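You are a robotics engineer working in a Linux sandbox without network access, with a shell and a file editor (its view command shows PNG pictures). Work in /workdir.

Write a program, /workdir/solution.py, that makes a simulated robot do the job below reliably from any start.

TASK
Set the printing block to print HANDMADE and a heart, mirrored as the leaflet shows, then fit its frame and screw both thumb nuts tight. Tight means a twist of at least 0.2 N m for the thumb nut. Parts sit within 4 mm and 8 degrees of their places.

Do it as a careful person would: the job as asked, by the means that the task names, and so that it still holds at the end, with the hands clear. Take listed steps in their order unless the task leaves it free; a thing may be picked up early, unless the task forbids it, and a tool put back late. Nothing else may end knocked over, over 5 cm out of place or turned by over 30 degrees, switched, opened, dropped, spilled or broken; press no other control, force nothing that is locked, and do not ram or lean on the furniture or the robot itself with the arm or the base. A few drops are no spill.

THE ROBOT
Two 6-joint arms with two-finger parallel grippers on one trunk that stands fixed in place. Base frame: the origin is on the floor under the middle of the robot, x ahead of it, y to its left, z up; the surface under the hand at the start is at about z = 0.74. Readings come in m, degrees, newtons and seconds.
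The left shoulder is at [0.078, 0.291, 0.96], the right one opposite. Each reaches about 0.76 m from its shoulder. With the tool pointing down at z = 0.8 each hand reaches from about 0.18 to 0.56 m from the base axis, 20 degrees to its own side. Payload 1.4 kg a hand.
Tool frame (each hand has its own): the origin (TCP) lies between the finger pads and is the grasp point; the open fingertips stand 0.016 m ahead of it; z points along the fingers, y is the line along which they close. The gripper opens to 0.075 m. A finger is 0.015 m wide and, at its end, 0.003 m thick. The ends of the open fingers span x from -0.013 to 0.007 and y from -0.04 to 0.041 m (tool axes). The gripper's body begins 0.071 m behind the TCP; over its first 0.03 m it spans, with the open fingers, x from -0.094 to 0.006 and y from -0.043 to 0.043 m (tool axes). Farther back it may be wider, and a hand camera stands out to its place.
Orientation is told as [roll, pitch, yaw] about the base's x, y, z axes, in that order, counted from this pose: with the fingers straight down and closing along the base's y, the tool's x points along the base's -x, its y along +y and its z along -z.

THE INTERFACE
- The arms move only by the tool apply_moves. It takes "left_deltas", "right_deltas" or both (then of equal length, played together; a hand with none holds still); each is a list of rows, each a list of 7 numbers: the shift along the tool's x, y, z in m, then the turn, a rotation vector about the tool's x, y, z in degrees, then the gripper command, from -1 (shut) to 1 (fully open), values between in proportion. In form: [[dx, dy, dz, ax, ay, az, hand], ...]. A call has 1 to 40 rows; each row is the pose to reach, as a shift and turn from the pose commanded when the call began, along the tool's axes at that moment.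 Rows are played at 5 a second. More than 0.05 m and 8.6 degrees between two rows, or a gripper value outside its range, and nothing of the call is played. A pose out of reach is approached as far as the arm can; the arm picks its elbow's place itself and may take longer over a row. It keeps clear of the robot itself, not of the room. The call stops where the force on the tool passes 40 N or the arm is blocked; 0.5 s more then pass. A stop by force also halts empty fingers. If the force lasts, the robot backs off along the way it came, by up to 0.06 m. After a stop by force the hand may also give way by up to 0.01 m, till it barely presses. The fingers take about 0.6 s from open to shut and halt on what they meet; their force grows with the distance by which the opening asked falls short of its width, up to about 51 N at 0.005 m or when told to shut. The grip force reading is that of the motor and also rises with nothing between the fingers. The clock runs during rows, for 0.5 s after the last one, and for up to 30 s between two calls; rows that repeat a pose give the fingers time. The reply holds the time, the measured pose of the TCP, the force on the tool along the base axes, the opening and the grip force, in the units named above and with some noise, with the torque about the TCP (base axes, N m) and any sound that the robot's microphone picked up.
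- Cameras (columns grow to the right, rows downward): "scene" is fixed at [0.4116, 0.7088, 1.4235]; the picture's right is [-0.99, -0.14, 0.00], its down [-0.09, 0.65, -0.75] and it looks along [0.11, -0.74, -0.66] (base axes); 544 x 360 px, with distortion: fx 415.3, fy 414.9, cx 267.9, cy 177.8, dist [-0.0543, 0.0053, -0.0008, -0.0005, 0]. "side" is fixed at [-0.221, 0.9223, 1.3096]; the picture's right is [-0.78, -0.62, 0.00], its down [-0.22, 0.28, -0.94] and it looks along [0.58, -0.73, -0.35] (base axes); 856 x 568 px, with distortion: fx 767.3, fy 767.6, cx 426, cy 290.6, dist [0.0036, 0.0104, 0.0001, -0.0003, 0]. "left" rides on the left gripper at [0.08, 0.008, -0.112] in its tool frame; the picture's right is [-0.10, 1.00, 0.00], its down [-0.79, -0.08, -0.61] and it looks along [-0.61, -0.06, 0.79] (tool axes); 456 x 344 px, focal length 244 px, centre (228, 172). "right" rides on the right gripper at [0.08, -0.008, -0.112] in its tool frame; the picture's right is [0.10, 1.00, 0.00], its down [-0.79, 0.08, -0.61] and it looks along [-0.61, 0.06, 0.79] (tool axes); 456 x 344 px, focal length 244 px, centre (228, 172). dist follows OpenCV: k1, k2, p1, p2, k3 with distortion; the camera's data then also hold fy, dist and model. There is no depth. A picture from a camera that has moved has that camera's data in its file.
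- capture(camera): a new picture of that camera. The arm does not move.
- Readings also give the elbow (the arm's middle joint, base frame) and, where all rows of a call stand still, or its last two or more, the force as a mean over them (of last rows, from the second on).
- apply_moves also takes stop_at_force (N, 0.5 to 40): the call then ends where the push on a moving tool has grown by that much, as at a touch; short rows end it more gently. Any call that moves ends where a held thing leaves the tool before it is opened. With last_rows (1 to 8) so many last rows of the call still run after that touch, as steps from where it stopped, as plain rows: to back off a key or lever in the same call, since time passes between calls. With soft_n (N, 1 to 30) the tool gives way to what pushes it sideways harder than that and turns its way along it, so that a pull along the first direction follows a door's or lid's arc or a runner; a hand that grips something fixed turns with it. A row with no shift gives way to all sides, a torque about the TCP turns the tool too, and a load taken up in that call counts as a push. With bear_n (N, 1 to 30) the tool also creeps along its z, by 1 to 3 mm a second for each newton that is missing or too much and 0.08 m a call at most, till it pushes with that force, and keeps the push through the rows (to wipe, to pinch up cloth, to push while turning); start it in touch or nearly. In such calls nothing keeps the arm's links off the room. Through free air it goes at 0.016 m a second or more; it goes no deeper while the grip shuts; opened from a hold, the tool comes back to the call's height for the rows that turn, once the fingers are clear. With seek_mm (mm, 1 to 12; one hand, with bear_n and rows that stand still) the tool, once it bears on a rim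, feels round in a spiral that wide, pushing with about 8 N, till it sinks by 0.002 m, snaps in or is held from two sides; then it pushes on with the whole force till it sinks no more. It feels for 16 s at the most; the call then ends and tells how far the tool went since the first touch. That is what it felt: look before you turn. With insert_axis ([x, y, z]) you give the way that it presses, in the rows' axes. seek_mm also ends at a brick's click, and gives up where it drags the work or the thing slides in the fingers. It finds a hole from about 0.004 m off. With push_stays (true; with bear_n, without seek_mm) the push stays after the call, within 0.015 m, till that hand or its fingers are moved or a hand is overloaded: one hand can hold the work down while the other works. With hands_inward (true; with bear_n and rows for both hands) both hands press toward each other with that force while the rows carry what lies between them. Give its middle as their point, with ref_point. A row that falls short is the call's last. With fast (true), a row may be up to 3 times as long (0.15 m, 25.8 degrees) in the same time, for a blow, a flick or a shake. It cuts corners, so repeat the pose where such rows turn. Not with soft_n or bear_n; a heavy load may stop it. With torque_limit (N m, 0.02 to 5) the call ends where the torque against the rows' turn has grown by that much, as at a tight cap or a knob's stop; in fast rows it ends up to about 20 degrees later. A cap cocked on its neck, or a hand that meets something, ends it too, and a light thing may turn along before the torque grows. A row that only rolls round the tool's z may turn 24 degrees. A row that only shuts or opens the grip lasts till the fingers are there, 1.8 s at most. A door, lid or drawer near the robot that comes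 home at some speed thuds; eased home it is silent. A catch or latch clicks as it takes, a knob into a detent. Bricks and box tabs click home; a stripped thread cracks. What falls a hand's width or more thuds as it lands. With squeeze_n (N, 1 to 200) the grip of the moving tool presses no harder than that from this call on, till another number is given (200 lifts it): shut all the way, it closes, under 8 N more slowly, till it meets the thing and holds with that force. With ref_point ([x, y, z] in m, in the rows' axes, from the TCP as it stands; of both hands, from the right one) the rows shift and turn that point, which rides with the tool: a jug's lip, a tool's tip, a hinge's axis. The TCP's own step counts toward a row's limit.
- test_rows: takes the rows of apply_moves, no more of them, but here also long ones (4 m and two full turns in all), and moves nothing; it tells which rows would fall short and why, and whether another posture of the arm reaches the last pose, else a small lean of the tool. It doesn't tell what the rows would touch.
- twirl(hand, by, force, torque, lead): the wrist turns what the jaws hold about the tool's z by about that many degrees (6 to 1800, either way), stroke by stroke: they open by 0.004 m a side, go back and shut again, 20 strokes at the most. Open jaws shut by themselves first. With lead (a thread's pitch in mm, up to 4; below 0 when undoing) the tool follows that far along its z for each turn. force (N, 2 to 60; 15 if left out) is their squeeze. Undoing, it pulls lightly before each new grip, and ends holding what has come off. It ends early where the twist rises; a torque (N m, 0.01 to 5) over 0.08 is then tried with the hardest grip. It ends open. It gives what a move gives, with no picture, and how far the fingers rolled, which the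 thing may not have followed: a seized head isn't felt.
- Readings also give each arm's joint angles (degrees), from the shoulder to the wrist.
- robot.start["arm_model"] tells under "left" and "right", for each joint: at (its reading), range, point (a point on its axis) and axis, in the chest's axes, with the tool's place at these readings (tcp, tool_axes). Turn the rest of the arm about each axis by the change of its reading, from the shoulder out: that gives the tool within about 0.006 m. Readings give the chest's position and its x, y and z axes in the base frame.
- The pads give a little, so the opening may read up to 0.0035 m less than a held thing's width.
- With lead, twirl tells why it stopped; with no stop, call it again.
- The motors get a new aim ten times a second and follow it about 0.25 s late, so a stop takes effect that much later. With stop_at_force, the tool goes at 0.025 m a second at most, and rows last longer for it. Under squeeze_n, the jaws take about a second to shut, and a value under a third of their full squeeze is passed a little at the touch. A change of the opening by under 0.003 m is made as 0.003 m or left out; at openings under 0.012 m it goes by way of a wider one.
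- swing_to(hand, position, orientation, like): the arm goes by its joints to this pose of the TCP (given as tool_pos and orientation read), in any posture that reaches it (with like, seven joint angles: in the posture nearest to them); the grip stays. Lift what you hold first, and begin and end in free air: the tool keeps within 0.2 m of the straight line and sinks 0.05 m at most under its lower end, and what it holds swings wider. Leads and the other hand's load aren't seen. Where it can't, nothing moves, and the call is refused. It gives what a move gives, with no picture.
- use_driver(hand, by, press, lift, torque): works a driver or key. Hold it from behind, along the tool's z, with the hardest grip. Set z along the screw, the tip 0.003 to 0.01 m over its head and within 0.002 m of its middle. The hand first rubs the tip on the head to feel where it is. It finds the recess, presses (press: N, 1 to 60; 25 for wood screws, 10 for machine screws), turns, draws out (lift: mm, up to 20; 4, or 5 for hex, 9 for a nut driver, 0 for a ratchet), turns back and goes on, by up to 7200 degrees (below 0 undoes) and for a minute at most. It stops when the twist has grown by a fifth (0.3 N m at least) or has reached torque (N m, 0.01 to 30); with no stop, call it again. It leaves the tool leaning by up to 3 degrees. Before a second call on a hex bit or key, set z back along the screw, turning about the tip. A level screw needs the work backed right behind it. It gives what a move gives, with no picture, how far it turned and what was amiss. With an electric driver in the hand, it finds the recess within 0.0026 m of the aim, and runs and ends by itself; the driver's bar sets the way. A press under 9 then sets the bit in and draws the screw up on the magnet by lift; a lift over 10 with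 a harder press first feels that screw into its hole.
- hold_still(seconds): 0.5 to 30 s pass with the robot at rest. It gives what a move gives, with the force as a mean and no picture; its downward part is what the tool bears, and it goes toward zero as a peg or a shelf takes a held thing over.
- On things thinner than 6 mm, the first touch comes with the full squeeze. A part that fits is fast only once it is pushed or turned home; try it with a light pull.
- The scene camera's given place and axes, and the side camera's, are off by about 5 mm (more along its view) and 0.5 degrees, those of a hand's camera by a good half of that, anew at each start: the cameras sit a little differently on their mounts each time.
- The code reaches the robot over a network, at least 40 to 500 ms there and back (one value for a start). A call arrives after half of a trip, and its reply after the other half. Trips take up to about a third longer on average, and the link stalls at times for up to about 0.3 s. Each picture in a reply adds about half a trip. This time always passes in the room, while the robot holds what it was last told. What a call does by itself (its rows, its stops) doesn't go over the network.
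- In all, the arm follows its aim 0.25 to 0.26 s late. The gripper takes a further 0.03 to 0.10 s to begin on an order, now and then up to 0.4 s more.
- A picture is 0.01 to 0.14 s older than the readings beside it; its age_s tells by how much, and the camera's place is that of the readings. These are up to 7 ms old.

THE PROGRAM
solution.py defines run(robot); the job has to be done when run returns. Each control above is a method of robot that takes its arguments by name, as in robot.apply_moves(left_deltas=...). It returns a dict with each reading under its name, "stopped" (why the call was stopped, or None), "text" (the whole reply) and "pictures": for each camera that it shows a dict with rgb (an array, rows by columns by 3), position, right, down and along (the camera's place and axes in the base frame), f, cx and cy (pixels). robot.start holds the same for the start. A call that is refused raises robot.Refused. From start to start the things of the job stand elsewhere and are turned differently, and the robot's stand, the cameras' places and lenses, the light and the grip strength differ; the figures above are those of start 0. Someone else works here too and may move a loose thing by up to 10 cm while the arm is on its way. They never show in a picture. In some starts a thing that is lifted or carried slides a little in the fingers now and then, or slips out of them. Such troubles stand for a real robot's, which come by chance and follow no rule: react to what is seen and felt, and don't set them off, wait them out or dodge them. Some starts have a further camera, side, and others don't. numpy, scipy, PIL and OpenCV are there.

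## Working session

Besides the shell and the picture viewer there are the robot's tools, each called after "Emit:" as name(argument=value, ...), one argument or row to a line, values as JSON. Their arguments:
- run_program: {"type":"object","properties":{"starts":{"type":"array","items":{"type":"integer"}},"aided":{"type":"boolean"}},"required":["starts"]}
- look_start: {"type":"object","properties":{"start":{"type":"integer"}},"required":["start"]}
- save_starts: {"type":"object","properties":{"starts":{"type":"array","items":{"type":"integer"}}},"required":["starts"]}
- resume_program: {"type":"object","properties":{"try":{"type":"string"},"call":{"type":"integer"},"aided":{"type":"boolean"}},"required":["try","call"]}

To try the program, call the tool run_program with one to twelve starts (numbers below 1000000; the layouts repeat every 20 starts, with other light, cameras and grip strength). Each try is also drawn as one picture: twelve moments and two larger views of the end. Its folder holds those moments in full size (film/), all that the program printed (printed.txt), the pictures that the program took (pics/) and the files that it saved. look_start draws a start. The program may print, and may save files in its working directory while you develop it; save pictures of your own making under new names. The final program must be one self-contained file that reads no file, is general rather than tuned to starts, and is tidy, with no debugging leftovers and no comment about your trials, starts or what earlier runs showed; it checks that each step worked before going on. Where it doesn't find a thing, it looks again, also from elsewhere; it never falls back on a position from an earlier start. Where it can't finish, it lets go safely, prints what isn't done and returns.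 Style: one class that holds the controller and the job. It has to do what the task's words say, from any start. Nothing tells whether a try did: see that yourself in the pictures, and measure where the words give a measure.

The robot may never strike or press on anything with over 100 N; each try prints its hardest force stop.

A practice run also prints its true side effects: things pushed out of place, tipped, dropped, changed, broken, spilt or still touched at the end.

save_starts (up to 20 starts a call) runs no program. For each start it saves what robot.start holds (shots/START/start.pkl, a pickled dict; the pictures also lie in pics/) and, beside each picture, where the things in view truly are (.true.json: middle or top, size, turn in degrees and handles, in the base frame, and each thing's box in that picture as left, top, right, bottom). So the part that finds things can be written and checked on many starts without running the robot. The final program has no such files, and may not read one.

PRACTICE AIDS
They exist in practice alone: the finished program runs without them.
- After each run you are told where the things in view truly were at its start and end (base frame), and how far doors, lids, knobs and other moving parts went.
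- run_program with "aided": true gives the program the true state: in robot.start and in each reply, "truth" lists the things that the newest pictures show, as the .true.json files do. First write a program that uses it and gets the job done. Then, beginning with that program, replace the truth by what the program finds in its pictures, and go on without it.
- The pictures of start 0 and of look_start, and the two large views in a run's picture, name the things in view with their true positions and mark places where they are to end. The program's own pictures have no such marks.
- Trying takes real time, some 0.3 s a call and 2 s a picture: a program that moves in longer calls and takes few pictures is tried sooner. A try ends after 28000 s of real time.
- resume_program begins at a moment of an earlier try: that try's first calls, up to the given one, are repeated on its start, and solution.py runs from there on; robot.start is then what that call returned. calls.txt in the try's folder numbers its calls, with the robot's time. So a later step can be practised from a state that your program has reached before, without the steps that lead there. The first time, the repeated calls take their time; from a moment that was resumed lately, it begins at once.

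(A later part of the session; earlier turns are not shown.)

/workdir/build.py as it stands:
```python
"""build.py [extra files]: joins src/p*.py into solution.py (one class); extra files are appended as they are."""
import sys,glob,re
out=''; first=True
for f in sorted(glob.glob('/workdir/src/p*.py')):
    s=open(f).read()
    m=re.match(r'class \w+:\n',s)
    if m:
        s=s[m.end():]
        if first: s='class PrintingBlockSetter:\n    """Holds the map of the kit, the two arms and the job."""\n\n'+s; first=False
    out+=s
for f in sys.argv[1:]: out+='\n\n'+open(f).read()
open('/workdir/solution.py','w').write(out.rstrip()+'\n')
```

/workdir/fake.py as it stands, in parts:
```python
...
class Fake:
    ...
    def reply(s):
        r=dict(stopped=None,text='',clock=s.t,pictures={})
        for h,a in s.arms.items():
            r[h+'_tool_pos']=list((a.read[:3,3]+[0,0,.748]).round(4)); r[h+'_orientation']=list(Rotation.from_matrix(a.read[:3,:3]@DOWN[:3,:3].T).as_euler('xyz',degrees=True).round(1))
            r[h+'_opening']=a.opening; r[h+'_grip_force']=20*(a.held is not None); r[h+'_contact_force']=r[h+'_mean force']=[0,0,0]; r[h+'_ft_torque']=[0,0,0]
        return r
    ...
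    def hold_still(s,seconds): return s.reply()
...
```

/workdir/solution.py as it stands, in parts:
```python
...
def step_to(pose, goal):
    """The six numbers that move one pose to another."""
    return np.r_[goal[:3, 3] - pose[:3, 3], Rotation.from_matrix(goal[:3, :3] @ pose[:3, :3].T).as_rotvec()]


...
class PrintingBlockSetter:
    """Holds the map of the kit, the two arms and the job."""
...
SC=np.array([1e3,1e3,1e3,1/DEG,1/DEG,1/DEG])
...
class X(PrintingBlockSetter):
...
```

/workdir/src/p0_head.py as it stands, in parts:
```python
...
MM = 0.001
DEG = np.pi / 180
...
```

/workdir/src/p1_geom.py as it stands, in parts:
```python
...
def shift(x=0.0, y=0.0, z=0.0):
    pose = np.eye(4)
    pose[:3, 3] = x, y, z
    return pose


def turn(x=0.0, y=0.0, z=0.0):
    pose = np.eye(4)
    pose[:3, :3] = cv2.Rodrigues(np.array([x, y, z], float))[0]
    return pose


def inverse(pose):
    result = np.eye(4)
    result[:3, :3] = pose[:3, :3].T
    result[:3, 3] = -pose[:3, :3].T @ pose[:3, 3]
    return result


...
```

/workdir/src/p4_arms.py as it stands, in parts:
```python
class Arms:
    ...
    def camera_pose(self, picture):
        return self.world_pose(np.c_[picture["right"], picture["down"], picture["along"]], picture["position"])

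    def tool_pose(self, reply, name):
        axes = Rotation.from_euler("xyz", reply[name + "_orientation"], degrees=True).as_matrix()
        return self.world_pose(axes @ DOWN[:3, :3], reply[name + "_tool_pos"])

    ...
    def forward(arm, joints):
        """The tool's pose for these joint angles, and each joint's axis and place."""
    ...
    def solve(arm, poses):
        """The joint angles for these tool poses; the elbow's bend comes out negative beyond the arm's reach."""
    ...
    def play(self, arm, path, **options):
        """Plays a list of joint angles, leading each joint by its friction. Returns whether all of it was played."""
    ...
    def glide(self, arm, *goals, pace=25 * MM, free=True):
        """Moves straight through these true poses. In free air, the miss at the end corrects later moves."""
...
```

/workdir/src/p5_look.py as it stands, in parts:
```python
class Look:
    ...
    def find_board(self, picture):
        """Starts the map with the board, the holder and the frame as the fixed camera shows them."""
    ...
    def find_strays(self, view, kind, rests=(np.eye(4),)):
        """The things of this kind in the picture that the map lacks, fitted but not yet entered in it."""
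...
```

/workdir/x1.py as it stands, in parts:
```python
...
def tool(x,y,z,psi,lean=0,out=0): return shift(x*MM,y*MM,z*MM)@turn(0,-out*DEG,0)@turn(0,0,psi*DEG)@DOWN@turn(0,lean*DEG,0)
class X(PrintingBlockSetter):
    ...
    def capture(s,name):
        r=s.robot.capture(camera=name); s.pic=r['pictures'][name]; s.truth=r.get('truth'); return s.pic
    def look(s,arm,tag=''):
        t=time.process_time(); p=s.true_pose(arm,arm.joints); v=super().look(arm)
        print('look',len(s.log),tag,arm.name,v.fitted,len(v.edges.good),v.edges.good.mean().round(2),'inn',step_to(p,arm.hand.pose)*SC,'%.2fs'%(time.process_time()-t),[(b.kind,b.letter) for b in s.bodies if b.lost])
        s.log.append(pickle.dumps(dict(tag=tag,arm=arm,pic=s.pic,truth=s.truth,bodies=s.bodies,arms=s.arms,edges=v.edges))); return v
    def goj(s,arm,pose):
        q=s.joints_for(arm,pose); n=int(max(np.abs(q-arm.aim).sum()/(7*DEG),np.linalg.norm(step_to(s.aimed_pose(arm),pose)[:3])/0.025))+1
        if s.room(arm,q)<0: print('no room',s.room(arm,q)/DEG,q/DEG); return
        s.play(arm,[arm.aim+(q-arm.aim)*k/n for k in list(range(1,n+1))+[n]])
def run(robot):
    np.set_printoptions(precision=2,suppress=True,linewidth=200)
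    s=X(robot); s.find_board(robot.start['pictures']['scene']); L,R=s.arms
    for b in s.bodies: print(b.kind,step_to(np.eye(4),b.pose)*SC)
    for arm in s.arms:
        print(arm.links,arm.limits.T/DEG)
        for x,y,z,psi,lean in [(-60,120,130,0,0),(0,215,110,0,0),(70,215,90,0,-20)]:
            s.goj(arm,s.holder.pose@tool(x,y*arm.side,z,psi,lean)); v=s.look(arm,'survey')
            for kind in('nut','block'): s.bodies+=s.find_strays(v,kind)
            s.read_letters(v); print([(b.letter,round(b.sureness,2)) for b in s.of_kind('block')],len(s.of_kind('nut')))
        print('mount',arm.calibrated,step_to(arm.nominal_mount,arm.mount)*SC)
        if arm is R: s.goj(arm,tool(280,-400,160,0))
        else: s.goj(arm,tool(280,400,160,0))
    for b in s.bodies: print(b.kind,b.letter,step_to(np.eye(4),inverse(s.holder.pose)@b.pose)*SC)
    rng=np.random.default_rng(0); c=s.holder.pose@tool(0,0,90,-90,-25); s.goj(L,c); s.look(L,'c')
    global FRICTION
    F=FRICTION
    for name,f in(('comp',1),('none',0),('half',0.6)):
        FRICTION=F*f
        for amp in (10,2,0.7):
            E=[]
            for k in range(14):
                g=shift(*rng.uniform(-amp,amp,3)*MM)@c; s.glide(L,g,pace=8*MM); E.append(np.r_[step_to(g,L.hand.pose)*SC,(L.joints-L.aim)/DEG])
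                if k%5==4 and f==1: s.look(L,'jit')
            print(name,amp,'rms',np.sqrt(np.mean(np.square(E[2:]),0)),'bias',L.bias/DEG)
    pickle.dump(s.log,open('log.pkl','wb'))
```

View /workdir/start0/pics/000_scene.png

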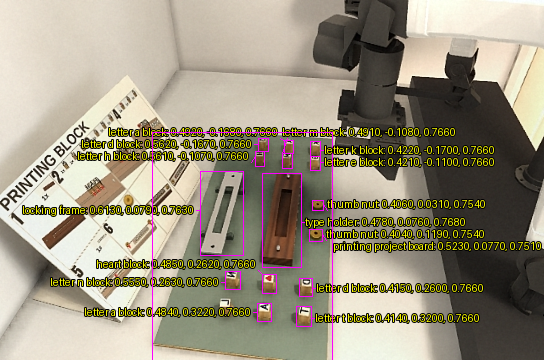

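View /workdir/start0/pics/000_side.png

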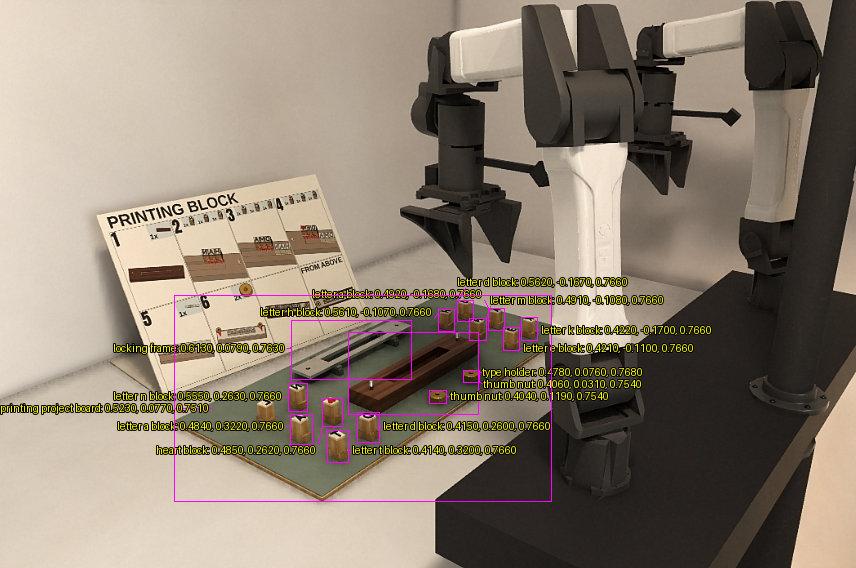

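```bash
cd /workdir && cat t8.py; head -c 2500 runs/007_start3/calls.txt; echo; tail -40 runs/007_start3/printed.txt | cut -c1-220
```

```text
exec(open('solution.py').read())
np.set_printoptions(precision=2,suppress=True,linewidth=200)
V=object.__new__(X)
for run in ('007_start3','007_start8'):
    L=[pickle.loads(x) for x in pickle.load(open(f'runs/{run}/log.pkl','rb'))]
    for e in L[6:]:
        a=e['arm']; read=V.camera_pose(e['pic'])@inverse(a.nominal_mount); H=e['bodies'][1].pose
        print(step_to(read,a.hand.pose)*SC,'model',step_to(V.true_pose(a,a.joints),a.hand.pose)*SC,'holder',H[:2,3]*1e3,'drag',a.drag,e['pic']['age_s'])
    print(a.errors[:12]/DEG,a.errors[12:].reshape(3,6)*SC)
1 3.4 s apply_moves
2 3.8 s capture
3 9.6 s apply_moves
4 10.0 s capture
5 13.2 s apply_moves
6 13.6 s capture
7 20.5 s apply_moves
8 26.8 s apply_moves
9 27.2 s capture
10 31.7 s apply_moves
11 32.1 s capture
12 35.3 s apply_moves
13 35.7 s capture
14 42.8 s apply_moves
15 49.8 s apply_moves
16 50.2 s capture
17 52.7 s apply_moves
18 54.8 s apply_moves
19 56.4 s apply_moves
20 58.0 s apply_moves
21 60.1 s apply_moves
22 60.5 s capture
23 62.8 s apply_moves
24 64.4 s apply_moves
25 66.1 s apply_moves
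26 67.7 s apply_moves
27 69.4 s apply_moves
28 69.7 s capture
29 71.7 s apply_moves
30 73.1 s apply_moves
31 74.7 s apply_moves
32 76.5 s apply_moves
33 77.8 s apply_moves
34 79.0 s apply_moves
35 80.3 s apply_moves
36 81.6 s apply_moves
37 82.8 s apply_moves
38 83.2 s capture
39 84.6 s apply_moves
40 85.9 s apply_moves
41 87.1 s apply_moves
42 88.3 s apply_moves
43 89.6 s apply_moves
44 90.0 s capture
45 91.4 s apply_moves
46 92.6 s apply_moves
47 93.9 s apply_moves
48 95.2 s apply_moves
49 96.5 s apply_moves
50 97.7 s apply_moves
51 98.9 s apply_moves
52 100.2 s apply_moves
53 101.4 s apply_moves
54 101.7 s capture
55 103.2 s apply_moves
56 104.5 s apply_moves
57 105.8 s apply_moves
58 107.0 s apply_moves
59 108.2 s apply_moves
60 108.5 s capture
61 110.0 s apply_moves
62 111.2 s apply_moves
63 112.5 s apply_moves
64 113.8 s apply_moves
65 115.5 s apply_moves
66 117.5 s apply_moves
67 119.1 s apply_moves
68 120.8 s apply_moves
69 122.4 s apply_moves
70 124.1 s apply_moves
71 125.3 s apply_moves
72 127.2 s apply_moves
73 129.2 s apply_moves
74 131.1 s apply_moves
75 132.6 s apply_moves
76 134.4 s apply_moves
77 136.3 s apply_moves
78 138.0 s apply_moves
79 139.5 s apply_moves
80 140.7 s apply_moves
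81 142.0 s apply_moves
82 143.2 s apply_moves
83 144.5 s apply_moves
84 145.7 s apply_moves
85 147.0 s apply_moves
86 148.3 s apply_moves
87 149.5 s apply_moves
88 150.8 s apply_moves
89 152.1 s apply_moves
90 153.3 s apply_moves
91 154.5 s apply_moves
92 155.8 s apply_moves
93 157.1 s apply_moves
94 158.3 s apply_moves
95 159.5 s apply_moves
96 160.8 s apply_moves
97 162.0 s apply_moves
98 163.3 s apply_moves
99 164.6 s apply_moves
100 165.9 s apply_moves
101 167.1 s apply_moves
102 168.4 s apply_moves
103 169.8 s apply_moves
104 171.0 s apply_moves
105 172.2 s apply_moves
106 173.5 s apply_moves
107 175.2 s apply_moves
108 176.9 s apply_moves
109 178.5 s apply_moves
110 180.2 s apply_moves
111 181.6 s apply_moves
112 183.3 s apply_moves
113 185.0 s apply_moves
11
[('A', np.float32(0.29)), ('T', np.float32(0.47)), ('N', np.float32(0.21)), ('D', np.float32(0.3)), ('heart', np.float32(0.34)), ('L', np.float32(0.26)), ('K', np.float32(0.33)), ('A', np.float32(0.24)), ('E', np.float32
look 4 survey right True 232 0.96 inn [ 0.11 -1.92 -2.11 -0.04 -0.22 -0.03] 0.19s []
[('A', np.float32(0.29)), ('T', np.float32(0.47)), ('N', np.float32(0.21)), ('D', np.float32(0.3)), ('heart', np.float32(0.34)), ('L', np.float32(0.26)), ('K', np.float32(0.33)), ('A', np.float32(0.24)), ('E', np.float32
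look 5 survey right True 184 0.92 inn [ 0.07 -0.29 -0.71 -0.01  0.03 -0.03] 0.83s []
[('A', np.float32(0.29)), ('T', np.float32(0.47)), ('N', np.float32(0.21)), ('D', np.float32(0.3)), ('heart', np.float32(0.34)), ('L', np.float32(0.26)), ('K', np.float32(0.33)), ('A', np.float32(0.24)), ('E', np.float32
mount True [ 0.32 -2.84 -4.08 -0.    0.    0.  ]
board None [44.36 -0.48  0.01  0.    0.    0.2 ]
holder None [0. 0. 0. 0. 0. 0.]
frame None [134.74   0.03  12.     0.     0.     0.11]
cradle None [134.44  -0.84   0.     0.     0.    -0.21]
nut None [-73.19  43.88   0.01   0.     0.    -6.75]
nut None [-73.63 -44.29   0.01   0.     0.    -1.75]
block A [ 10.6  246.08   0.     0.     0.     1.85]
block T [-59.93 246.27   0.     0.     0.    -5.58]
block N [ 80.56 186.04   0.     0.     0.    -4.01]
block D [-59.89 186.05   0.     0.     0.     3.84]
block heart [ 10.28 186.21   0.     0.    -0.   179.92]
block L [ 80.94 246.05   0.     0.     0.     4.92]
block K [ -59.73 -245.64    0.      0.      0.     -0.11]
block A [  10.23 -245.66    0.      0.      0.      2.87]
block E [ -59.87 -185.53    0.     -0.      0.   -176.91]
block H [  80.79 -185.21    0.      0.      0.      6.22]
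block M [  10.15 -185.34    0.      0.      0.     -3.87]
block D [  80.49 -245.51    0.      0.     -0.    177.42]
look 6 c left True 333 0.89 inn [ 2.89  1.97 -0.47  0.28 -0.3   0.68] 0.87s []
look 7 jit left True 329 0.88 inn [-0.57  2.15  0.28 -0.2   0.02  0.11] 0.07s []
look 8 jit left True 352 0.83 inn [-2.32 -0.4   0.4  -0.09  0.14 -0.09] 0.07s []
comp 10 rms [1.02 1.21 1.16 0.18 0.29 0.12 0.08 0.23 0.36 0.3  0.12 0.13] bias [ 0.07  0.13 -0.06  0.07  0.    0.07]
look 9 jit left True 324 0.91 inn [ 0.01  3.34 -0.36 -0.03  0.18  0.27] 0.07s []
look 10 jit left True 312 0.88 inn [-1.18  1.72 -1.3  -0.05  0.3   0.03] 0.07s []
comp 2 rms [0.64 0.55 0.7  0.11 0.14 0.13 0.07 0.17 0.3  0.27 0.12 0.18] bias [-0.    0.13  0.03  0.04 -0.31  0.09]
look 11 jit left True 317 0.88 inn [-0.77  1.41  0.72 -0.19  0.13  0.05] 0.07s []
look 12 jit left True 320 0.91 inn [-0.95  1.42  0.22 -0.04  0.07  0.08] 0.06s []
comp 0.7 rms [0.89 0.94 0.9  0.2  0.21 0.22 0.07 0.15 0.28 0.18 0.17 0.21] bias [-0.01  0.18 -0.29  0.27  0.49  0.66]
none 10 rms [2.01 1.47 2.86 0.46 0.66 0.23 0.11 0.44 0.45 0.7  0.19 0.32] bias [ 0.03  0.06  0.36 -0.43 -0.28 -0.1 ]
none 2 rms [1.02 1.13 1.71 0.22 0.3  0.18 0.08 0.24 0.39 0.39 0.05 0.2 ] bias [ 0.05  0.44 -0.18 -0.06 -0.19 -0.15]
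none 0.7 rms [1.24 0.79 1.52 0.19 0.29 0.1  0.02 0.23 0.47 0.35 0.04 0.09] bias [-0.01  0.25  0.05  0.07 -0.04  0.03]
half 10 rms [0.86 0.68 1.21 0.17 0.28 0.21 0.07 0.25 0.43 0.46 0.14 0.25] bias [ 0.1   0.28 -0.33  0.45  0.04 -0.24]
half 2 rms [0.9  0.85 1.2  0.17 0.22 0.08 0.07 0.18 0.3  0.24 0.07 0.11] bias [ 0.   -0.06  0.39 -0.5  -0.14 -0.06]
half 0.7 rms [1.51 1.07 1.4  0.27 0.36 0.24 0.05 0.19 0.37 0.4  0.07 0.27] bias [ 0.07 -0.05 -0.03  0.13  0.2  -0.28]
```

```bash
cd /workdir && cat > t9.py <<'E'
import pickle,sys
exec(open('solution.py').read())
np.set_printoptions(precision=2,suppress=True,linewidth=200)
for n in range(0,20,3):
    class R: start=pickle.load(open(f'shots/{n}/start.pkl','rb'))
    s=X(R)
    print(n,[step_to(np.eye(4),a.nominal_mount)*SC for a in s.arms])
print(R.start.keys())
print(R.start['text'][:1500])
E
python3 t9.py
```

```text
0 [array([  80.88,    7.33, -110.81,  -28.43,  -31.44,   91.78]), array([  80.61,   -7.89, -111.61,  -30.53,  -27.78,   81.17])]
3 [array([  79.91,    8.57, -110.46,  -28.29,  -31.35,   91.88]), array([  79.89,   -7.36, -111.36,  -30.52,  -27.64,   81.18])]
6 [array([  79.59,    8.12, -110.66,  -28.51,  -31.37,   91.76]), array([  79.72,   -7.73, -111.6 ,  -30.62,  -27.7 ,   81.11])]
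9 [array([  79.7 ,    6.89, -110.79,  -28.54,  -31.24,   91.8 ]), array([  80.1 ,   -8.51, -111.51,  -30.69,  -27.6 ,   81.13])]
12 [array([  80.93,    7.5 , -110.57,  -28.42,  -31.37,   91.74]), array([  80.91,   -7.58, -111.59,  -30.48,  -27.78,   81.08])]
15 [array([  79.48,    7.43, -110.93,  -28.5 ,  -31.31,   91.76]), array([  79.89,   -8.11, -111.3 ,  -30.65,  -27.65,   81.04])]
18 [array([  80.79,    7.22, -110.85,  -28.46,  -31.35,   91.77]), array([  80.52,   -8.03, -111.67,  -30.52,  -27.73,   81.09])]
dict_keys(['stopped', 'text', 'clock', 'left_tool_pos', 'left_orientation', 'left_contact_force', 'left_ft_torque', 'left_opening', 'left_grip_force', 'left_joint angles', 'left_elbow', 'right_tool_pos', 'right_orientation', 'right_contact_force', 'right_ft_torque', 'right_opening', 'right_grip_force', 'right_joint angles', 'right_elbow', 'chest position', 'chest axes', 'pictures', 'arm_model'])
clock: 0.0
left_tool_pos: [0.3389, 0.2032, 0.9706]
left_orientation: [-0.5, -0.2, -0.5]
left_contact_force: [0.1, 1.1, -0.6]
left_ft_torque: [-0.06, 0.03, 0.01]
left_opening: 0.0749
left_grip_force: 0.1
left_joint angles: [16.6, 13.9, 0.0, 91.0, 74.7, 89.6, 16.1]
left_elbow: [0.1401, 0.276, 1.2159]
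right_tool_pos: [0.2783, -0.4359, 0.9993]
right_orientation: [-0.2, 0.0, -0.6]
right_contact_force: [0.7, -1.0, 0.7]
right_ft_torque: [0.01, -0.01, -0.01]
right_opening: 0.0749
right_grip_force: 0.1
right_joint angles: [-27.3, 5.1, 0.0, 94.8, 80.0, 90.2, -26.8]
right_elbow: [0.099, -0.3201, 1.223]
chest position: [-0.0001, -0.0001, 0.9599]
chest axes: [[1.0, 0.0, 0.0], [0.0, 1.0, 0.0], [0.0, 0.0, 1.0]]
```

```bash
cd /workdir && python3 - <<'E'
s=open('x1.py').read()
head=s[:s.index('def run(robot)')]
head=head.replace("r=s.robot.capture(camera=name); s.pic=","r=s.robot.capture(camera=name); s.cap={k:v for k,v in r.items() if k!='pictures'}; s.pic=")
open('x2.py','w').write(head+'''def run(robot):
    np.set_printoptions(precision=2,suppress=True,linewidth=200)
    s=X(robot); s.find_board(robot.start['pictures']['scene']); L,R=s.arms; look=lambda: PrintingBlockSetter.look(s,L)
    for x,y,z,psi,lean in [(-60,120,130,0,0),(0,215,110,0,0)]:
        s.goj(L,s.holder.pose@tool(x,y,z,psi,lean)); v=look()
        for kind in('nut','block'): s.bodies+=s.find_strays(v,kind)
    rng=np.random.default_rng(1); c=s.holder.pose@tool(0,0,60,-90,-25); s.goj(L,c); look(); s.glide(L,c); look(); out=[]
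    q0=L.aim.copy()
    for k in range(70):
        amp=[8,3,3,1.5][k%4]
        g=shift(*rng.uniform(-amp,amp,3)*MM)@c@turn(*rng.uniform(-amp,amp,3)*DEG*0.4); q=s.solve(L,s.forward(L,q0)[0]@inverse(c)@g)
        n=3; s.play(L,[L.aim+(q-L.aim)*j/n for j in range(1,n+1)]+[q]*[1,4][k%3==0])
        e=dict(aim=q,cmd=L.command,drag=L.drag,read=L.joints,reply={k:v for k,v in s.reply.items() if k not in('pictures','truth')},npic=len(s.reply['pictures']))
        if k%5==0: e['still']=s.solve(L,s.tool_pose(robot.hold_still(seconds=1.5),'left'))
        v=look(); e.update(picread=L.joints,cam=s.camera_pose(s.pic),cap=s.cap,true=L.hand.pose,holder=s.holder.pose,ok=v.fitted); out.append(e)
    print(s.cap.keys()); print(s.cap['text'][:600]); print(s.reply['text'])
    pickle.dump((out,L),open('log.pkl','wb'))
''')
E
python3 build.py x2.py
```

```text
(no output)
```

Emit:
run_program(
  starts=[1,6],
)

```text
start 1: the program ran to its end; ended at 202 s after 162 calls; force stops 0; side effects: none; picture: runs/008_start1/film.png
truly, at the start (base frame, m): type holder middle [0.492, 0.023, 0.768], turned -90.0 degrees; letter h block middle [0.572, -0.161, 0.766], turned -84.0 degrees; letter a block middle [0.501, 0.268, 0.766], turned -88.0 degrees; letter n block middle [0.571, 0.209, 0.766], turned -93.0 degrees; letter d block middle [0.431, 0.208, 0.766], turned -86.0 degrees; letter m block middle [0.502, -0.162, 0.766], turned -94.0 degrees; letter a block middle [0.502, -0.222, 0.766], turned -87.0 degrees; letter d block middle [0.572, -0.221, 0.766], turned 87.0 degrees; letter e block middle [0.432, -0.162, 0.766], turned 93.0 degrees; heart block middle [0.501, 0.208, 0.766], turned 90.0 degrees; locking frame middle [0.627, 0.024, 0.763],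 turned -90.0 degrees; thumb nut middle [0.418, 0.067, 0.754], turned -90.0 degrees; thumb nut middle [0.419, -0.021, 0.754], turned -90.0 degrees; letter k block middle [0.432, -0.222, 0.766], turned -90.0 degrees; letter t block middle [0.431, 0.268, 0.766], turned -96.0 degrees; letter l block middle [0.571, 0.269, 0.766], turned -85.0 degrees
truly, at the end (base frame, m): type holder middle [0.492, 0.023, 0.768], turned -90.0 degrees; letter h block middle [0.572, -0.161, 0.766], turned -84.0 degrees; letter a block middle [0.501, 0.268, 0.766], turned -88.0 degrees; letter n block middle [0.571, 0.209, 0.766], turned -93.0 degrees; letter d block middle [0.431, 0.208, 0.766], turned -86.0 degrees; letter m block middle [0.502, -0.162, 0.766], turned -94.0 degrees; letter a block middle [0.502, -0.222, 0.766], turned -87.0 degrees; letter d block middle [0.572, -0.221, 0.766], turned 87.0 degrees; letter e block middle [0.432, -0.162, 0.766], turned 93.0 degrees; heart block middle [0.501, 0.208, 0.766], turned 90.0 degrees; locking frame middle [0.627, 0.024, 0.763], turned -90.0 degrees; thumb nut middle [0.418, 0.067, 0.754], turned -90.0 degrees; thumb nut middle [0.419, -0.021, 0.754], turned -90.0 degrees; printing project board middle [0.537, 0.023, 0.751], turned -90.0 degrees; letter t block middle [0.431, 0.268, 0.766], turned -96.0 degrees; letter k block middle [0.432, -0.222, 0.766], turned -90.0 degrees
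dict_keys(['stopped', 'text', 'taken'])
taken
clock: 201.7
left_tool_pos: [0.4888, 0.0233, 0.8162]
left_orientation: [-1.3, -24.6, -87.1]
left_contact_force: [-7.0, 2.5, 0.2]
left_mean force: [-7.87, 3.86, 0.6]
left_ft_torque: [0.06, -0.05, 0.05]
left_opening: 0.0749
left_grip_force: 0.0
left_joint angles: [29.9, 54.3, 0.0, 62.3, 50.5, 68.7, -55.1]
left_elbow: [0.2631, 0.1831, 1.114]
right_tool_pos: [0.2692, -0.4434, 0.9699]
right_orientation: [-0.2, 0.5, -0.6]
right_contact_force: [-0.6, -0.5, 0.3]
right_mean force: [0.0, 0.23, 0.19]
right_ft_torque: [0.01, 0.02, 0.04]
right_opening: 0.0749
right_grip_force: 0.0
right_joint angles: [-29.4, 4.6, 0.0, 102.2, 73.6, 90.4, -28.8]
right_elbow: [0.096, -0.32, 1.2229]
left joints allow a turn about the tool's z of: [60.0, -180.0]
chest position: [-0.0001, -0.0001, 0.96]
chest axes: [[1.0, 0.0, 0.0], [0.0, 1.0, 0.0], [0.0, 0.0, 1.0]]

start 6: the program ran to its end; ended at 173 s after 162 calls; force stops 0; side effects: none; picture: runs/008_start6/film.png
truly, at the start (base frame, m): type holder middle [0.478, 0.054, 0.768], turned -91.0 degrees; letter h block middle [0.556, -0.132, 0.766], turned -85.0 degrees; letter a block middle [0.491, 0.299, 0.766], turned -89.0 degrees; letter n block middle [0.56, 0.238, 0.766], turned -94.0 degrees; letter d block middle [0.42, 0.24, 0.766], turned -87.0 degrees; letter m block middle [0.486, -0.131, 0.766], turned -95.0 degrees; letter a block middle [0.485, -0.191, 0.766], turned -88.0 degrees; letter d block middle [0.555, -0.192, 0.766], turned 86.0 degrees; letter e block middle [0.416, -0.13, 0.766], turned 92.0 degrees; heart block middle [0.49, 0.239, 0.766], turned 89.0 degrees; locking frame middle [0.613, 0.052, 0.763], turned -91.0 degrees; thumb nut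 middle [0.406, 0.099, 0.754], turned -91.0 degrees; thumb nut middle [0.405, 0.011, 0.754], turned -91.0 degrees; letter t block middle [0.421, 0.3, 0.766], turned -97.0 degrees; printing project board middle [0.523, 0.053, 0.751], turned -91.0 degrees; letter l block middle [0.561, 0.298, 0.766], turned -86.0 degrees
truly, at the end (base frame, m): type holder middle [0.478, 0.054, 0.768], turned -91.0 degrees; letter h block middle [0.556, -0.132, 0.766], turned -85.0 degrees; letter a block middle [0.491, 0.299, 0.766], turned -89.0 degrees; letter n block middle [0.56, 0.238, 0.766], turned -94.0 degrees; letter d block middle [0.42, 0.24, 0.766], turned -87.0 degrees; letter m block middle [0.486, -0.131, 0.766], turned -95.0 degrees; letter a block middle [0.485, -0.191, 0.766], turned -88.0 degrees; letter d block middle [0.555, -0.192, 0.766], turned 86.0 degrees; letter e block middle [0.416, -0.13, 0.766], turned 92.0 degrees; heart block middle [0.49, 0.239, 0.766], turned 89.0 degrees; locking frame middle [0.613, 0.052, 0.763], turned -91.0 degrees; thumb nut middle [0.406, 0.099, 0.754], turned -91.0 degrees; thumb nut middle [0.405, 0.011, 0.754], turned -91.0 degrees; printing project board middle [0.523, 0.053, 0.751], turned -91.0 degrees; letter k block middle [0.415, -0.19, 0.766], turned -91.0 degrees; letter t block middle [0.421, 0.3, 0.766], turned -97.0 degrees
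dict_keys(['stopped', 'text', 'taken'])
taken
clock: 172.8
left_tool_pos: [0.4783, 0.0552, 0.8083]
left_orientation: [-3.5, -21.9, -90.8]
left_contact_force: [-7.8, 3.4, 0.3]
left_mean force: [-8.07, 2.86, 0.26]
left_ft_torque: [0.06, -0.06, 0.04]
left_opening: 0.0749
left_grip_force: 0.1
left_joint angles: [27.6, 53.1, 0.0, 65.8, 54.0, 68.9, -62.6]
left_elbow: [0.265, 0.1929, 1.118]
right_tool_pos: [0.2779, -0.4306, 0.9686]
right_orientation: [-0.3, 0.8, -0.4]
right_contact_force: [0.0, 0.7, -0.6]
right_mean force: [-0.28, 0.04, 0.09]
right_ft_torque: [0.02, -0.01, 0.01]
right_opening: 0.0749
right_grip_force: 0.0
right_joint angles: [-26.2, 5.0, 0.0, 102.0, 73.5, 90.6, -25.8]
right_elbow: [0.0991, -0.319, 1.2228]
left joints allow a turn about the tool's z of: [50.0, -190.0]
chest position: [0.0002, 0.0001, 0.9599]
chest axes: [[1.0, 0.0, 0.0], [0.0, 1.0, 0.0], [0.0, 0.0, 1.0]]
```

```bash
cd /workdir && cat > t10.py <<'E'
exec(open('solution.py').read())
np.set_printoptions(precision=2,suppress=True,linewidth=220)
V=object.__new__(X)
for run in ('008_start1','008_start6'):
    out,L=pickle.load(open(f'runs/{run}/log.pkl','rb'))
    A=lambda k:np.array([e[k] for e in out])
    print(run,out[0]['cap'],out[0]['npic'])
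    d=(A('picread')-A('read'))/DEG; print('pic-read',d.mean(0),d.std(0))
    d=np.array([e['still']-e['read'] for e in out if 'still' in e])/DEG; print('still-read',d.mean(0),d.std(0))
    d=np.array([e['picread']-e['still'] for e in out if 'still' in e])/DEG; print('pic-still',d.mean(0),d.std(0))
    d=(A('read')-A('aim'))/DEG; print('read-aim',d.mean(0),d.std(0), 'long hold',d[::3].std(0))
    c=(A('read')-A('cmd'))/DEG; dr=A('drag')
    for j in range(6): 
        m=dr[:,j]; print(j,'read-cmd  +:',c[m>0.9,j].mean().round(2),c[m>0.9,j].std().round(2),' -:',c[m<-0.9,j].mean().round(2),c[m<-0.9,j].std().round(2))
    T=np.array([V.solve(L,inverse(e['holder']@inverse(out[0]['holder']))@e['true']) for e in out]); e=(T-A('picread'))/DEG; e-=e.mean(0)
    print('true-read std',e.std(0))
    dq=np.diff(A('picread'),axis=0,prepend=A('picread')[:1])/DEG
    for j in range(6):
        print(j,'corr with drag',np.array([np.polyfit(np.sign(dq[:,k]),e[:,j],1)[0] for k in range(6)]))
    E=np.array([step_to(V.forward(L,e['picread'])[0],inverse(e['holder']@inverse(out[0]['holder']))@e['true'])*SC for e in out]); print('cart',E.std(0))
    for k in range(12): print(dq[k],e[k],c[k])
E
python3 t10.py
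```

```text
008_start1 {'stopped': None, 'text': 'taken', 'taken': ''} 0
pic-read [ 0.12  0.02  0.08 -0.24  0.04 -0.12] [0.02 0.07 0.13 0.12 0.04 0.05]
still-read [-0.   -0.02  0.03 -0.02  0.01  0.  ] [0.01 0.05 0.09 0.08 0.04 0.03]
pic-still [ 0.12  0.03  0.06 -0.22  0.04 -0.13] [0.01 0.07 0.13 0.1  0.02 0.04]
read-aim [ 0.05 -0.07  0.21 -0.07  0.01 -0.16] [0.07 0.19 0.36 0.28 0.17 0.16] long hold [0.08 0.19 0.37 0.26 0.18 0.17]
0 read-cmd  +: -0.04 0.07  -: 0.07 0.08
1 read-cmd  +: -0.19 0.2  -: 0.51 0.18
2 read-cmd  +: -0.38 0.33  -: -0.11 0.38
3 read-cmd  +: -0.3 0.27  -: 0.67 0.28
4 read-cmd  +: -0.5 0.11  -: 0.64 0.13
5 read-cmd  +: -0.54 0.14  -: 0.51 0.17
true-read std [0.12 0.12 0.24 0.13 0.06 0.07]
0 corr with drag [-0.11  0.01 -0.01  0.01  0.06  0.  ]
1 corr with drag [-0.05 -0.04  0.02 -0.03  0.03  0.  ]
2 corr with drag [ 0.09 -0.09  0.1  -0.09 -0.08  0.02]
3 corr with drag [-0.03  0.04 -0.04  0.04  0.04 -0.01]
4 corr with drag [-0.   -0.02  0.02 -0.02 -0.04 -0.02]
5 corr with drag [-0.02  0.01 -0.01  0.01 -0.01 -0.06]
cart [0.7  0.83 0.7  0.09 0.08 0.14]
[0. 0. 0. 0. 0. 0.] [-0.15 -0.17  0.16 -0.19 -0.02  0.12] [-0.16 -0.37  0.35 -0.55  0.69  0.88]
[-1.78 -1.91  2.4  -3.75  3.83  2.  ] [ 0.12  0.12 -0.06  0.05 -0.01 -0.08] [ 0.06  0.47 -0.07  0.35 -0.48 -0.53]
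[ 0.84 -0.89  2.07 -0.87 -1.73 -0.68] [-0.15 -0.07  0.26 -0.1   0.03  0.02] [0.04 0.16 0.34 0.25 0.78 0.33]
[-0.6   0.3  -1.58  1.5   0.57 -0.2 ] [ 0.08 -0.05 -0.03 -0.05  0.02  0.1 ] [ 0.11 -0.46  0.25 -0.32 -0.55  0.56]
[ 1.22 -0.63  2.19 -3.38 -1.24 -2.65] [-0.13 -0.15  0.41 -0.19  0.07  0.03] [ 0.02  0.66 -0.58  0.78  0.63  0.63]
[-1.41  2.54 -5.86  6.18  1.2   1.91] [ 0.15 -0.04 -0.11  0.02 -0.06 -0.06] [ 0.04  0.03 -0.75  0.25 -0.44 -0.7 ]
[-0.19 -2.58  5.57 -4.68  0.9   1.01] [ 0.16  0.07  0.06 -0.03 -0.03 -0.09] [ 0.05  0.62 -0.51  0.58 -0.48 -0.47]
[ 0.34  1.57 -3.39  2.56 -0.6  -0.14] [-0.1  -0.15  0.09 -0.    0.01 -0.01] [-0.1  -0.14 -0.11 -0.46  0.67  0.44]
[ 1.13 -1.8   3.42 -0.51 -2.91 -2.96] [-0.15 -0.12  0.34 -0.24  0.01  0.11] [ 0.    0.41 -0.13  0.37  0.73  0.49]
[-1.47  2.92 -6.13  3.46  3.02  3.23] [ 0.12  0.   -0.14  0.02 -0.06 -0.05] [ 0.06 -0.17 -0.21 -0.16 -0.44 -0.58]
[-0.01  0.04  0.26 -0.54  0.22  0.53] [ 0.13 -0.02 -0.04  0.03 -0.1  -0.08] [ 0.13  0.35 -0.85  1.17 -0.37 -0.73]
[ 0.65 -1.22  2.84 -2.25 -1.16 -0.74] [-0.14  0.09 -0.01  0.08 -0.    0.03] [-0.09  0.56 -0.41  0.86  0.66  0.56]
008_start6 {'stopped': None, 'text': 'taken', 'taken': ''} 0
pic-read [ 0.13  0.05 -0.04  0.05  0.07 -0.15] [0.03 0.06 0.1  0.09 0.04 0.05]
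still-read [-0.   -0.01  0.03 -0.01  0.02 -0.04] [0.03 0.04 0.07 0.09 0.07 0.08]
pic-still [ 0.13  0.05 -0.04  0.05  0.06 -0.13] [0.02 0.05 0.08 0.07 0.03 0.04]
read-aim [-0.02  0.16  0.42 -0.33 -0.01 -0.02] [0.07 0.18 0.35 0.29 0.16 0.14] long hold [0.06 0.19 0.38 0.31 0.16 0.14]
0 read-cmd  +: -0.09 0.07  -: 0.03 0.07
1 read-cmd  +: -0.23 0.19  -: 0.35 0.17
2 read-cmd  +: -0.07 0.29  -: 0.14 0.42
3 read-cmd  +: -0.44 0.33  -: 0.42 0.24
4 read-cmd  +: -0.48 0.11  -: 0.63 0.13
5 read-cmd  +: -0.47 0.13  -: 0.43 0.13
true-read std [0.11 0.25 0.44 0.26 0.05 0.06]
0 corr with drag [-0.09  0.01 -0.   -0.01  0.06  0.  ]
1 corr with drag [ 0.03 -0.18  0.18 -0.18 -0.04  0.03]
2 corr with drag [-0.07  0.24 -0.25  0.25  0.06 -0.06]
3 corr with drag [ 0.07 -0.15  0.15 -0.15 -0.04  0.04]
4 corr with drag [-0.01 -0.02  0.02 -0.02 -0.04 -0.01]
5 corr with drag [-0.03  0.02 -0.01  0.02  0.01 -0.04]
cart [0.57 0.77 0.47 0.07 0.08 0.15]
[0. 0. 0. 0. 0. 0.] [-0.05 -0.39  0.69 -0.4  -0.05  0.04] [-0.16  0.21 -0.8   0.23  0.57  0.35]
[-1.79 -3.53  4.87 -5.45  3.37  2.77] [ 0.1   0.13 -0.23  0.15  0.   -0.01] [ 0.04  0.12  0.13  0.49 -0.47 -0.44]
[ 0.71 -0.06  0.77 -0.25 -1.47 -0.64] [-0.08  0.15 -0.23  0.17  0.02 -0.02] [-0.05  0.4  -0.28  0.43  0.84  0.32]
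[-0.63  0.17 -0.64  0.91  0.59 -0.44] [ 0.11  0.01 -0.13  0.03 -0.03  0.07] [ 0.03 -0.28  0.39 -0.47 -0.48  0.23]
[ 1.3  -0.53  1.43 -2.73 -1.39 -2.88] [-0.08  0.23 -0.47  0.36  0.03 -0.05] [-0.14  0.6  -0.4   0.57  0.8   0.35]
[-1.44  2.13 -4.7   5.3   1.11  2.45] [ 0.11 -0.22  0.29 -0.18 -0.03  0.02] [-0.05 -0.08 -0.28 -0.11 -0.62 -0.5 ]
[-0.17 -2.79  5.34 -4.25  0.96  1.02] [ 0.12  0.33 -0.53  0.3  -0.03 -0.06] [-0.09  0.32 -0.2   0.64 -0.38 -0.32]
[ 0.42  1.48 -2.82  2.17 -0.55 -0.4 ] [-0.08 -0.05 -0.08  0.07  0.    0.  ] [-0.11 -0.63  0.8  -0.83  0.73  0.38]
[ 1.08 -0.74  0.94  1.25 -2.56 -3.  ] [-0.17  0.08 -0.15  0.07  0.01  0.1 ] [-0.21  0.53 -0.54 -0.19  0.86  0.6 ]
[-1.5   2.07 -4.06  1.69  2.77  3.69] [ 0.12 -0.24  0.37 -0.24 -0.03  0.  ] [ 0.04 -0.23 -0.12 -0.24 -0.45 -0.37]
[-0.02 -0.03  0.46 -0.71  0.09  0.21] [ 0.13 -0.14  0.24 -0.13 -0.05 -0.01] [ 0.08  0.22 -0.5   0.85 -0.5  -0.81]
[ 0.76 -0.79  2.12 -1.76 -0.93 -0.86] [-0.11  0.07 -0.03  0.08  0.    0.01] [-0.11  0.44  0.1   0.08  0.73  0.58]
```

```bash
cd /workdir && cat > t11.py <<'E'
exec(open('solution.py').read())
np.set_printoptions(precision=2,suppress=True,linewidth=220)
V=object.__new__(X)
for run in ('008_start1','008_start6'):
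    out,L=pickle.load(open(f'runs/{run}/log.pkl','rb')); 
    A=lambda k:np.array([e[k] for e in out])
    Q=A('read'); P,ax,pt=V.forward(L,Q)
    E=np.array([step_to(V.forward(L,e['read'])[0],inverse(e['holder']@inverse(out[0]['holder']))@e['true'])*SC for e in out])
    J=np.array([np.c_[np.cross(a,p[:3,3]-t),a].T for p,a,t in zip(P,ax,pt)])*SC[None,:,None]*DEG
    W=np.array([1,1,1,3,3,3.])
    def reg(name,*F):
        M=np.concatenate([np.tile(np.eye(6),(len(Q),1,1))]+[J*f[:,None,:] for f in F]+[J*np.ones((len(Q),1,6))*3],2)[1:]
        A_=(M*W[None,:,None]).reshape(-1,M.shape[2]); b=(E[1:]*W).ravel(); x=np.linalg.solve(A_.T@A_+np.diag([1e-6]*6+[.1]*(M.shape[2]-6)),A_.T@b); r=E[1:]-M@x
        print(name,'res',r.std(0),'coef',x[6:-6])
    reg('none')
    for w in (0.02,0.1,0.2,0.4):
        s=np.zeros(6); S=[]
        for d in np.diff(Q,axis=0,prepend=Q[:1]): s=np.clip(s+d/(w*DEG),-1,1); S.append(s)
        reg('play%.2f'%w,np.array(S))
    reg('drag',A('drag')); c=(A('cmd')-Q)/DEG; reg('err',c); reg('both',A('drag'),c); reg('tanh',np.tanh(c/0.1))
    print(np.c_[A('drag')[:,0],(Q-A('aim'))[:,0]/DEG,c[:,0],E-E.mean(0)][:14])
    D=np.array([step_to(V.forward(L,e['aim'])[0],V.forward(L,e['read'])[0])*SC for e in out]); print('read-aim cart',D.std(0),'total',(D+E).std(0))
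E
python3 t11.py
```

```text
none res [0.58 0.78 0.61 0.07 0.07 0.14] coef []
play0.02 res [0.29 0.41 0.17 0.05 0.05 0.06] coef [-0.11 -0.07  0.    0.02  0.   -0.03]
play0.10 res [0.24 0.31 0.17 0.05 0.05 0.05] coef [-0.12 -0.08 -0.01  0.01 -0.02 -0.03]
play0.20 res [0.25 0.27 0.23 0.05 0.05 0.05] coef [-0.14 -0.09 -0.02 -0.   -0.03 -0.03]
play0.40 res [0.4  0.51 0.33 0.06 0.06 0.08] coef [-0.13 -0.07  0.    0.01 -0.04 -0.04]
drag res [0.27 0.34 0.17 0.05 0.05 0.06] coef [-0.12 -0.07  0.    0.02 -0.01 -0.03]
err res [0.56 0.74 0.29 0.06 0.06 0.12] coef [-0.52 -0.18 -0.12 -0.02  0.03 -0.06]
both res [0.25 0.34 0.17 0.05 0.05 0.05] coef [-0.12 -0.08  0.01 -0.01 -0.03 -0.07  0.16  0.03  0.03  0.07  0.04  0.08]
tanh res [0.54 0.74 0.37 0.07 0.06 0.12] coef [-0.08 -0.07 -0.02 -0.    0.01 -0.04]
[[ 1.   -0.06  0.16 -0.51 -1.13  0.9  -0.12 -0.14  0.  ]
 [-1.    0.04 -0.06  0.64  0.76 -0.51  0.04  0.07  0.11]
 [ 1.    0.14 -0.04 -0.79 -0.6  -0.64 -0.01  0.1  -0.16]
 [-1.    0.09 -0.11  1.08  0.72  0.88 -0.05 -0.05  0.09]
 [ 1.    0.12 -0.02 -0.83 -0.91 -0.7   0.04 -0.02 -0.09]
 [-1.    0.02 -0.04  0.64  0.86  0.62 -0.05 -0.04  0.17]
 [-1.    0.03 -0.05  0.53  1.29 -0.54 -0.    0.09  0.03]
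 [ 1.   -0.    0.1  -0.57 -0.67  0.92  0.02 -0.05 -0.05]
 [ 1.    0.11 -0.   -1.4  -0.96 -0.89 -0.02  0.06 -0.09]
 [-1.    0.04 -0.06  0.9   0.63  0.71 -0.07 -0.03  0.09]
 [-1.    0.11 -0.13  0.31  0.47  0.47 -0.09 -0.05  0.08]
 [ 1.    0.01  0.09 -0.55 -1.22 -0.86 -0.12 -0.07 -0.08]
 [-1.    0.17 -0.19  0.51  0.71 -0.76  0.1   0.11  0.13]
 [ 1.    0.13 -0.02 -0.7  -0.58  0.74  0.04 -0.03 -0.15]]
read-aim cart [0.78 0.75 0.73 0.17 0.15 0.13] total [0.95 0.91 1.23 0.19 0.16 0.15]
none res [0.53 0.75 0.47 0.08 0.07 0.14] coef []
play0.02 res [0.32 0.47 0.23 0.05 0.06 0.08] coef [-0.1  -0.05 -0.    0.01 -0.01 -0.03]
play0.10 res [0.21 0.25 0.23 0.05 0.06 0.05] coef [-0.13 -0.05  0.    0.01 -0.03 -0.03]
play0.20 res [0.22 0.21 0.25 0.05 0.06 0.04] coef [-0.14 -0.05  0.    0.   -0.04 -0.03]
play0.40 res [0.35 0.43 0.3  0.05 0.06 0.07] coef [-0.14 -0.05  0.   -0.   -0.03 -0.04]
drag res [0.28 0.38 0.22 0.05 0.06 0.07] coef [-0.11 -0.06 -0.02 -0.   -0.02 -0.03]
err res [0.45 0.66 0.32 0.07 0.06 0.12] coef [-0.64 -0.14 -0.06 -0.02  0.03 -0.04]
both res [0.27 0.37 0.22 0.05 0.06 0.06] coef [-0.12 -0.08 -0.02 -0.03 -0.1  -0.11  0.14  0.08  0.08  0.09  0.14  0.18]
tanh res [0.44 0.66 0.34 0.07 0.07 0.12] coef [-0.1  -0.04 -0.    0.    0.02 -0.03]
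[[ 1.   -0.09  0.16 -0.27 -0.43  0.03  0.13 -0.13  0.02]
 [-1.   -0.02 -0.04  0.99  0.67  0.46 -0.14 -0.11  0.08]
 [ 1.    0.02  0.05 -0.88 -0.54 -0.26  0.03  0.08 -0.05]
 [-1.   -0.02 -0.03  0.64  0.59  0.67 -0.03 -0.06  0.18]
 [ 1.   -0.07  0.14 -0.33 -0.84  0.34  0.01  0.05 -0.13]
 [-1.   -0.1   0.05  0.6   0.9   0.37  0.01 -0.06  0.17]
 [-1.   -0.15  0.09  0.39  0.93 -0.29 -0.09  0.12  0.04]
 [ 1.   -0.04  0.11 -0.25 -0.66  0.5  -0.04 -0.03 -0.07]
 [ 1.   -0.15  0.21 -0.63 -0.97 -0.35  0.12  0.03 -0.06]
 [-1.   -0.01 -0.04  0.77  0.56  0.38 -0.06 -0.08  0.17]
 [-1.    0.03 -0.08  0.4   0.63 -0.3   0.01 -0.02  0.18]
 [ 1.   -0.04  0.11 -0.55 -0.44 -0.33  0.09  0.06 -0.12]
 [-1.   -0.07  0.02  0.64  0.79  0.02 -0.1   0.06  0.2 ]
 [ 1.   -0.05  0.12 -0.31 -0.72  0.52 -0.07 -0.08 -0.18]]
read-aim cart [0.64 0.6  0.63 0.14 0.16 0.14] total [0.68 0.82 0.72 0.17 0.16 0.17]
```

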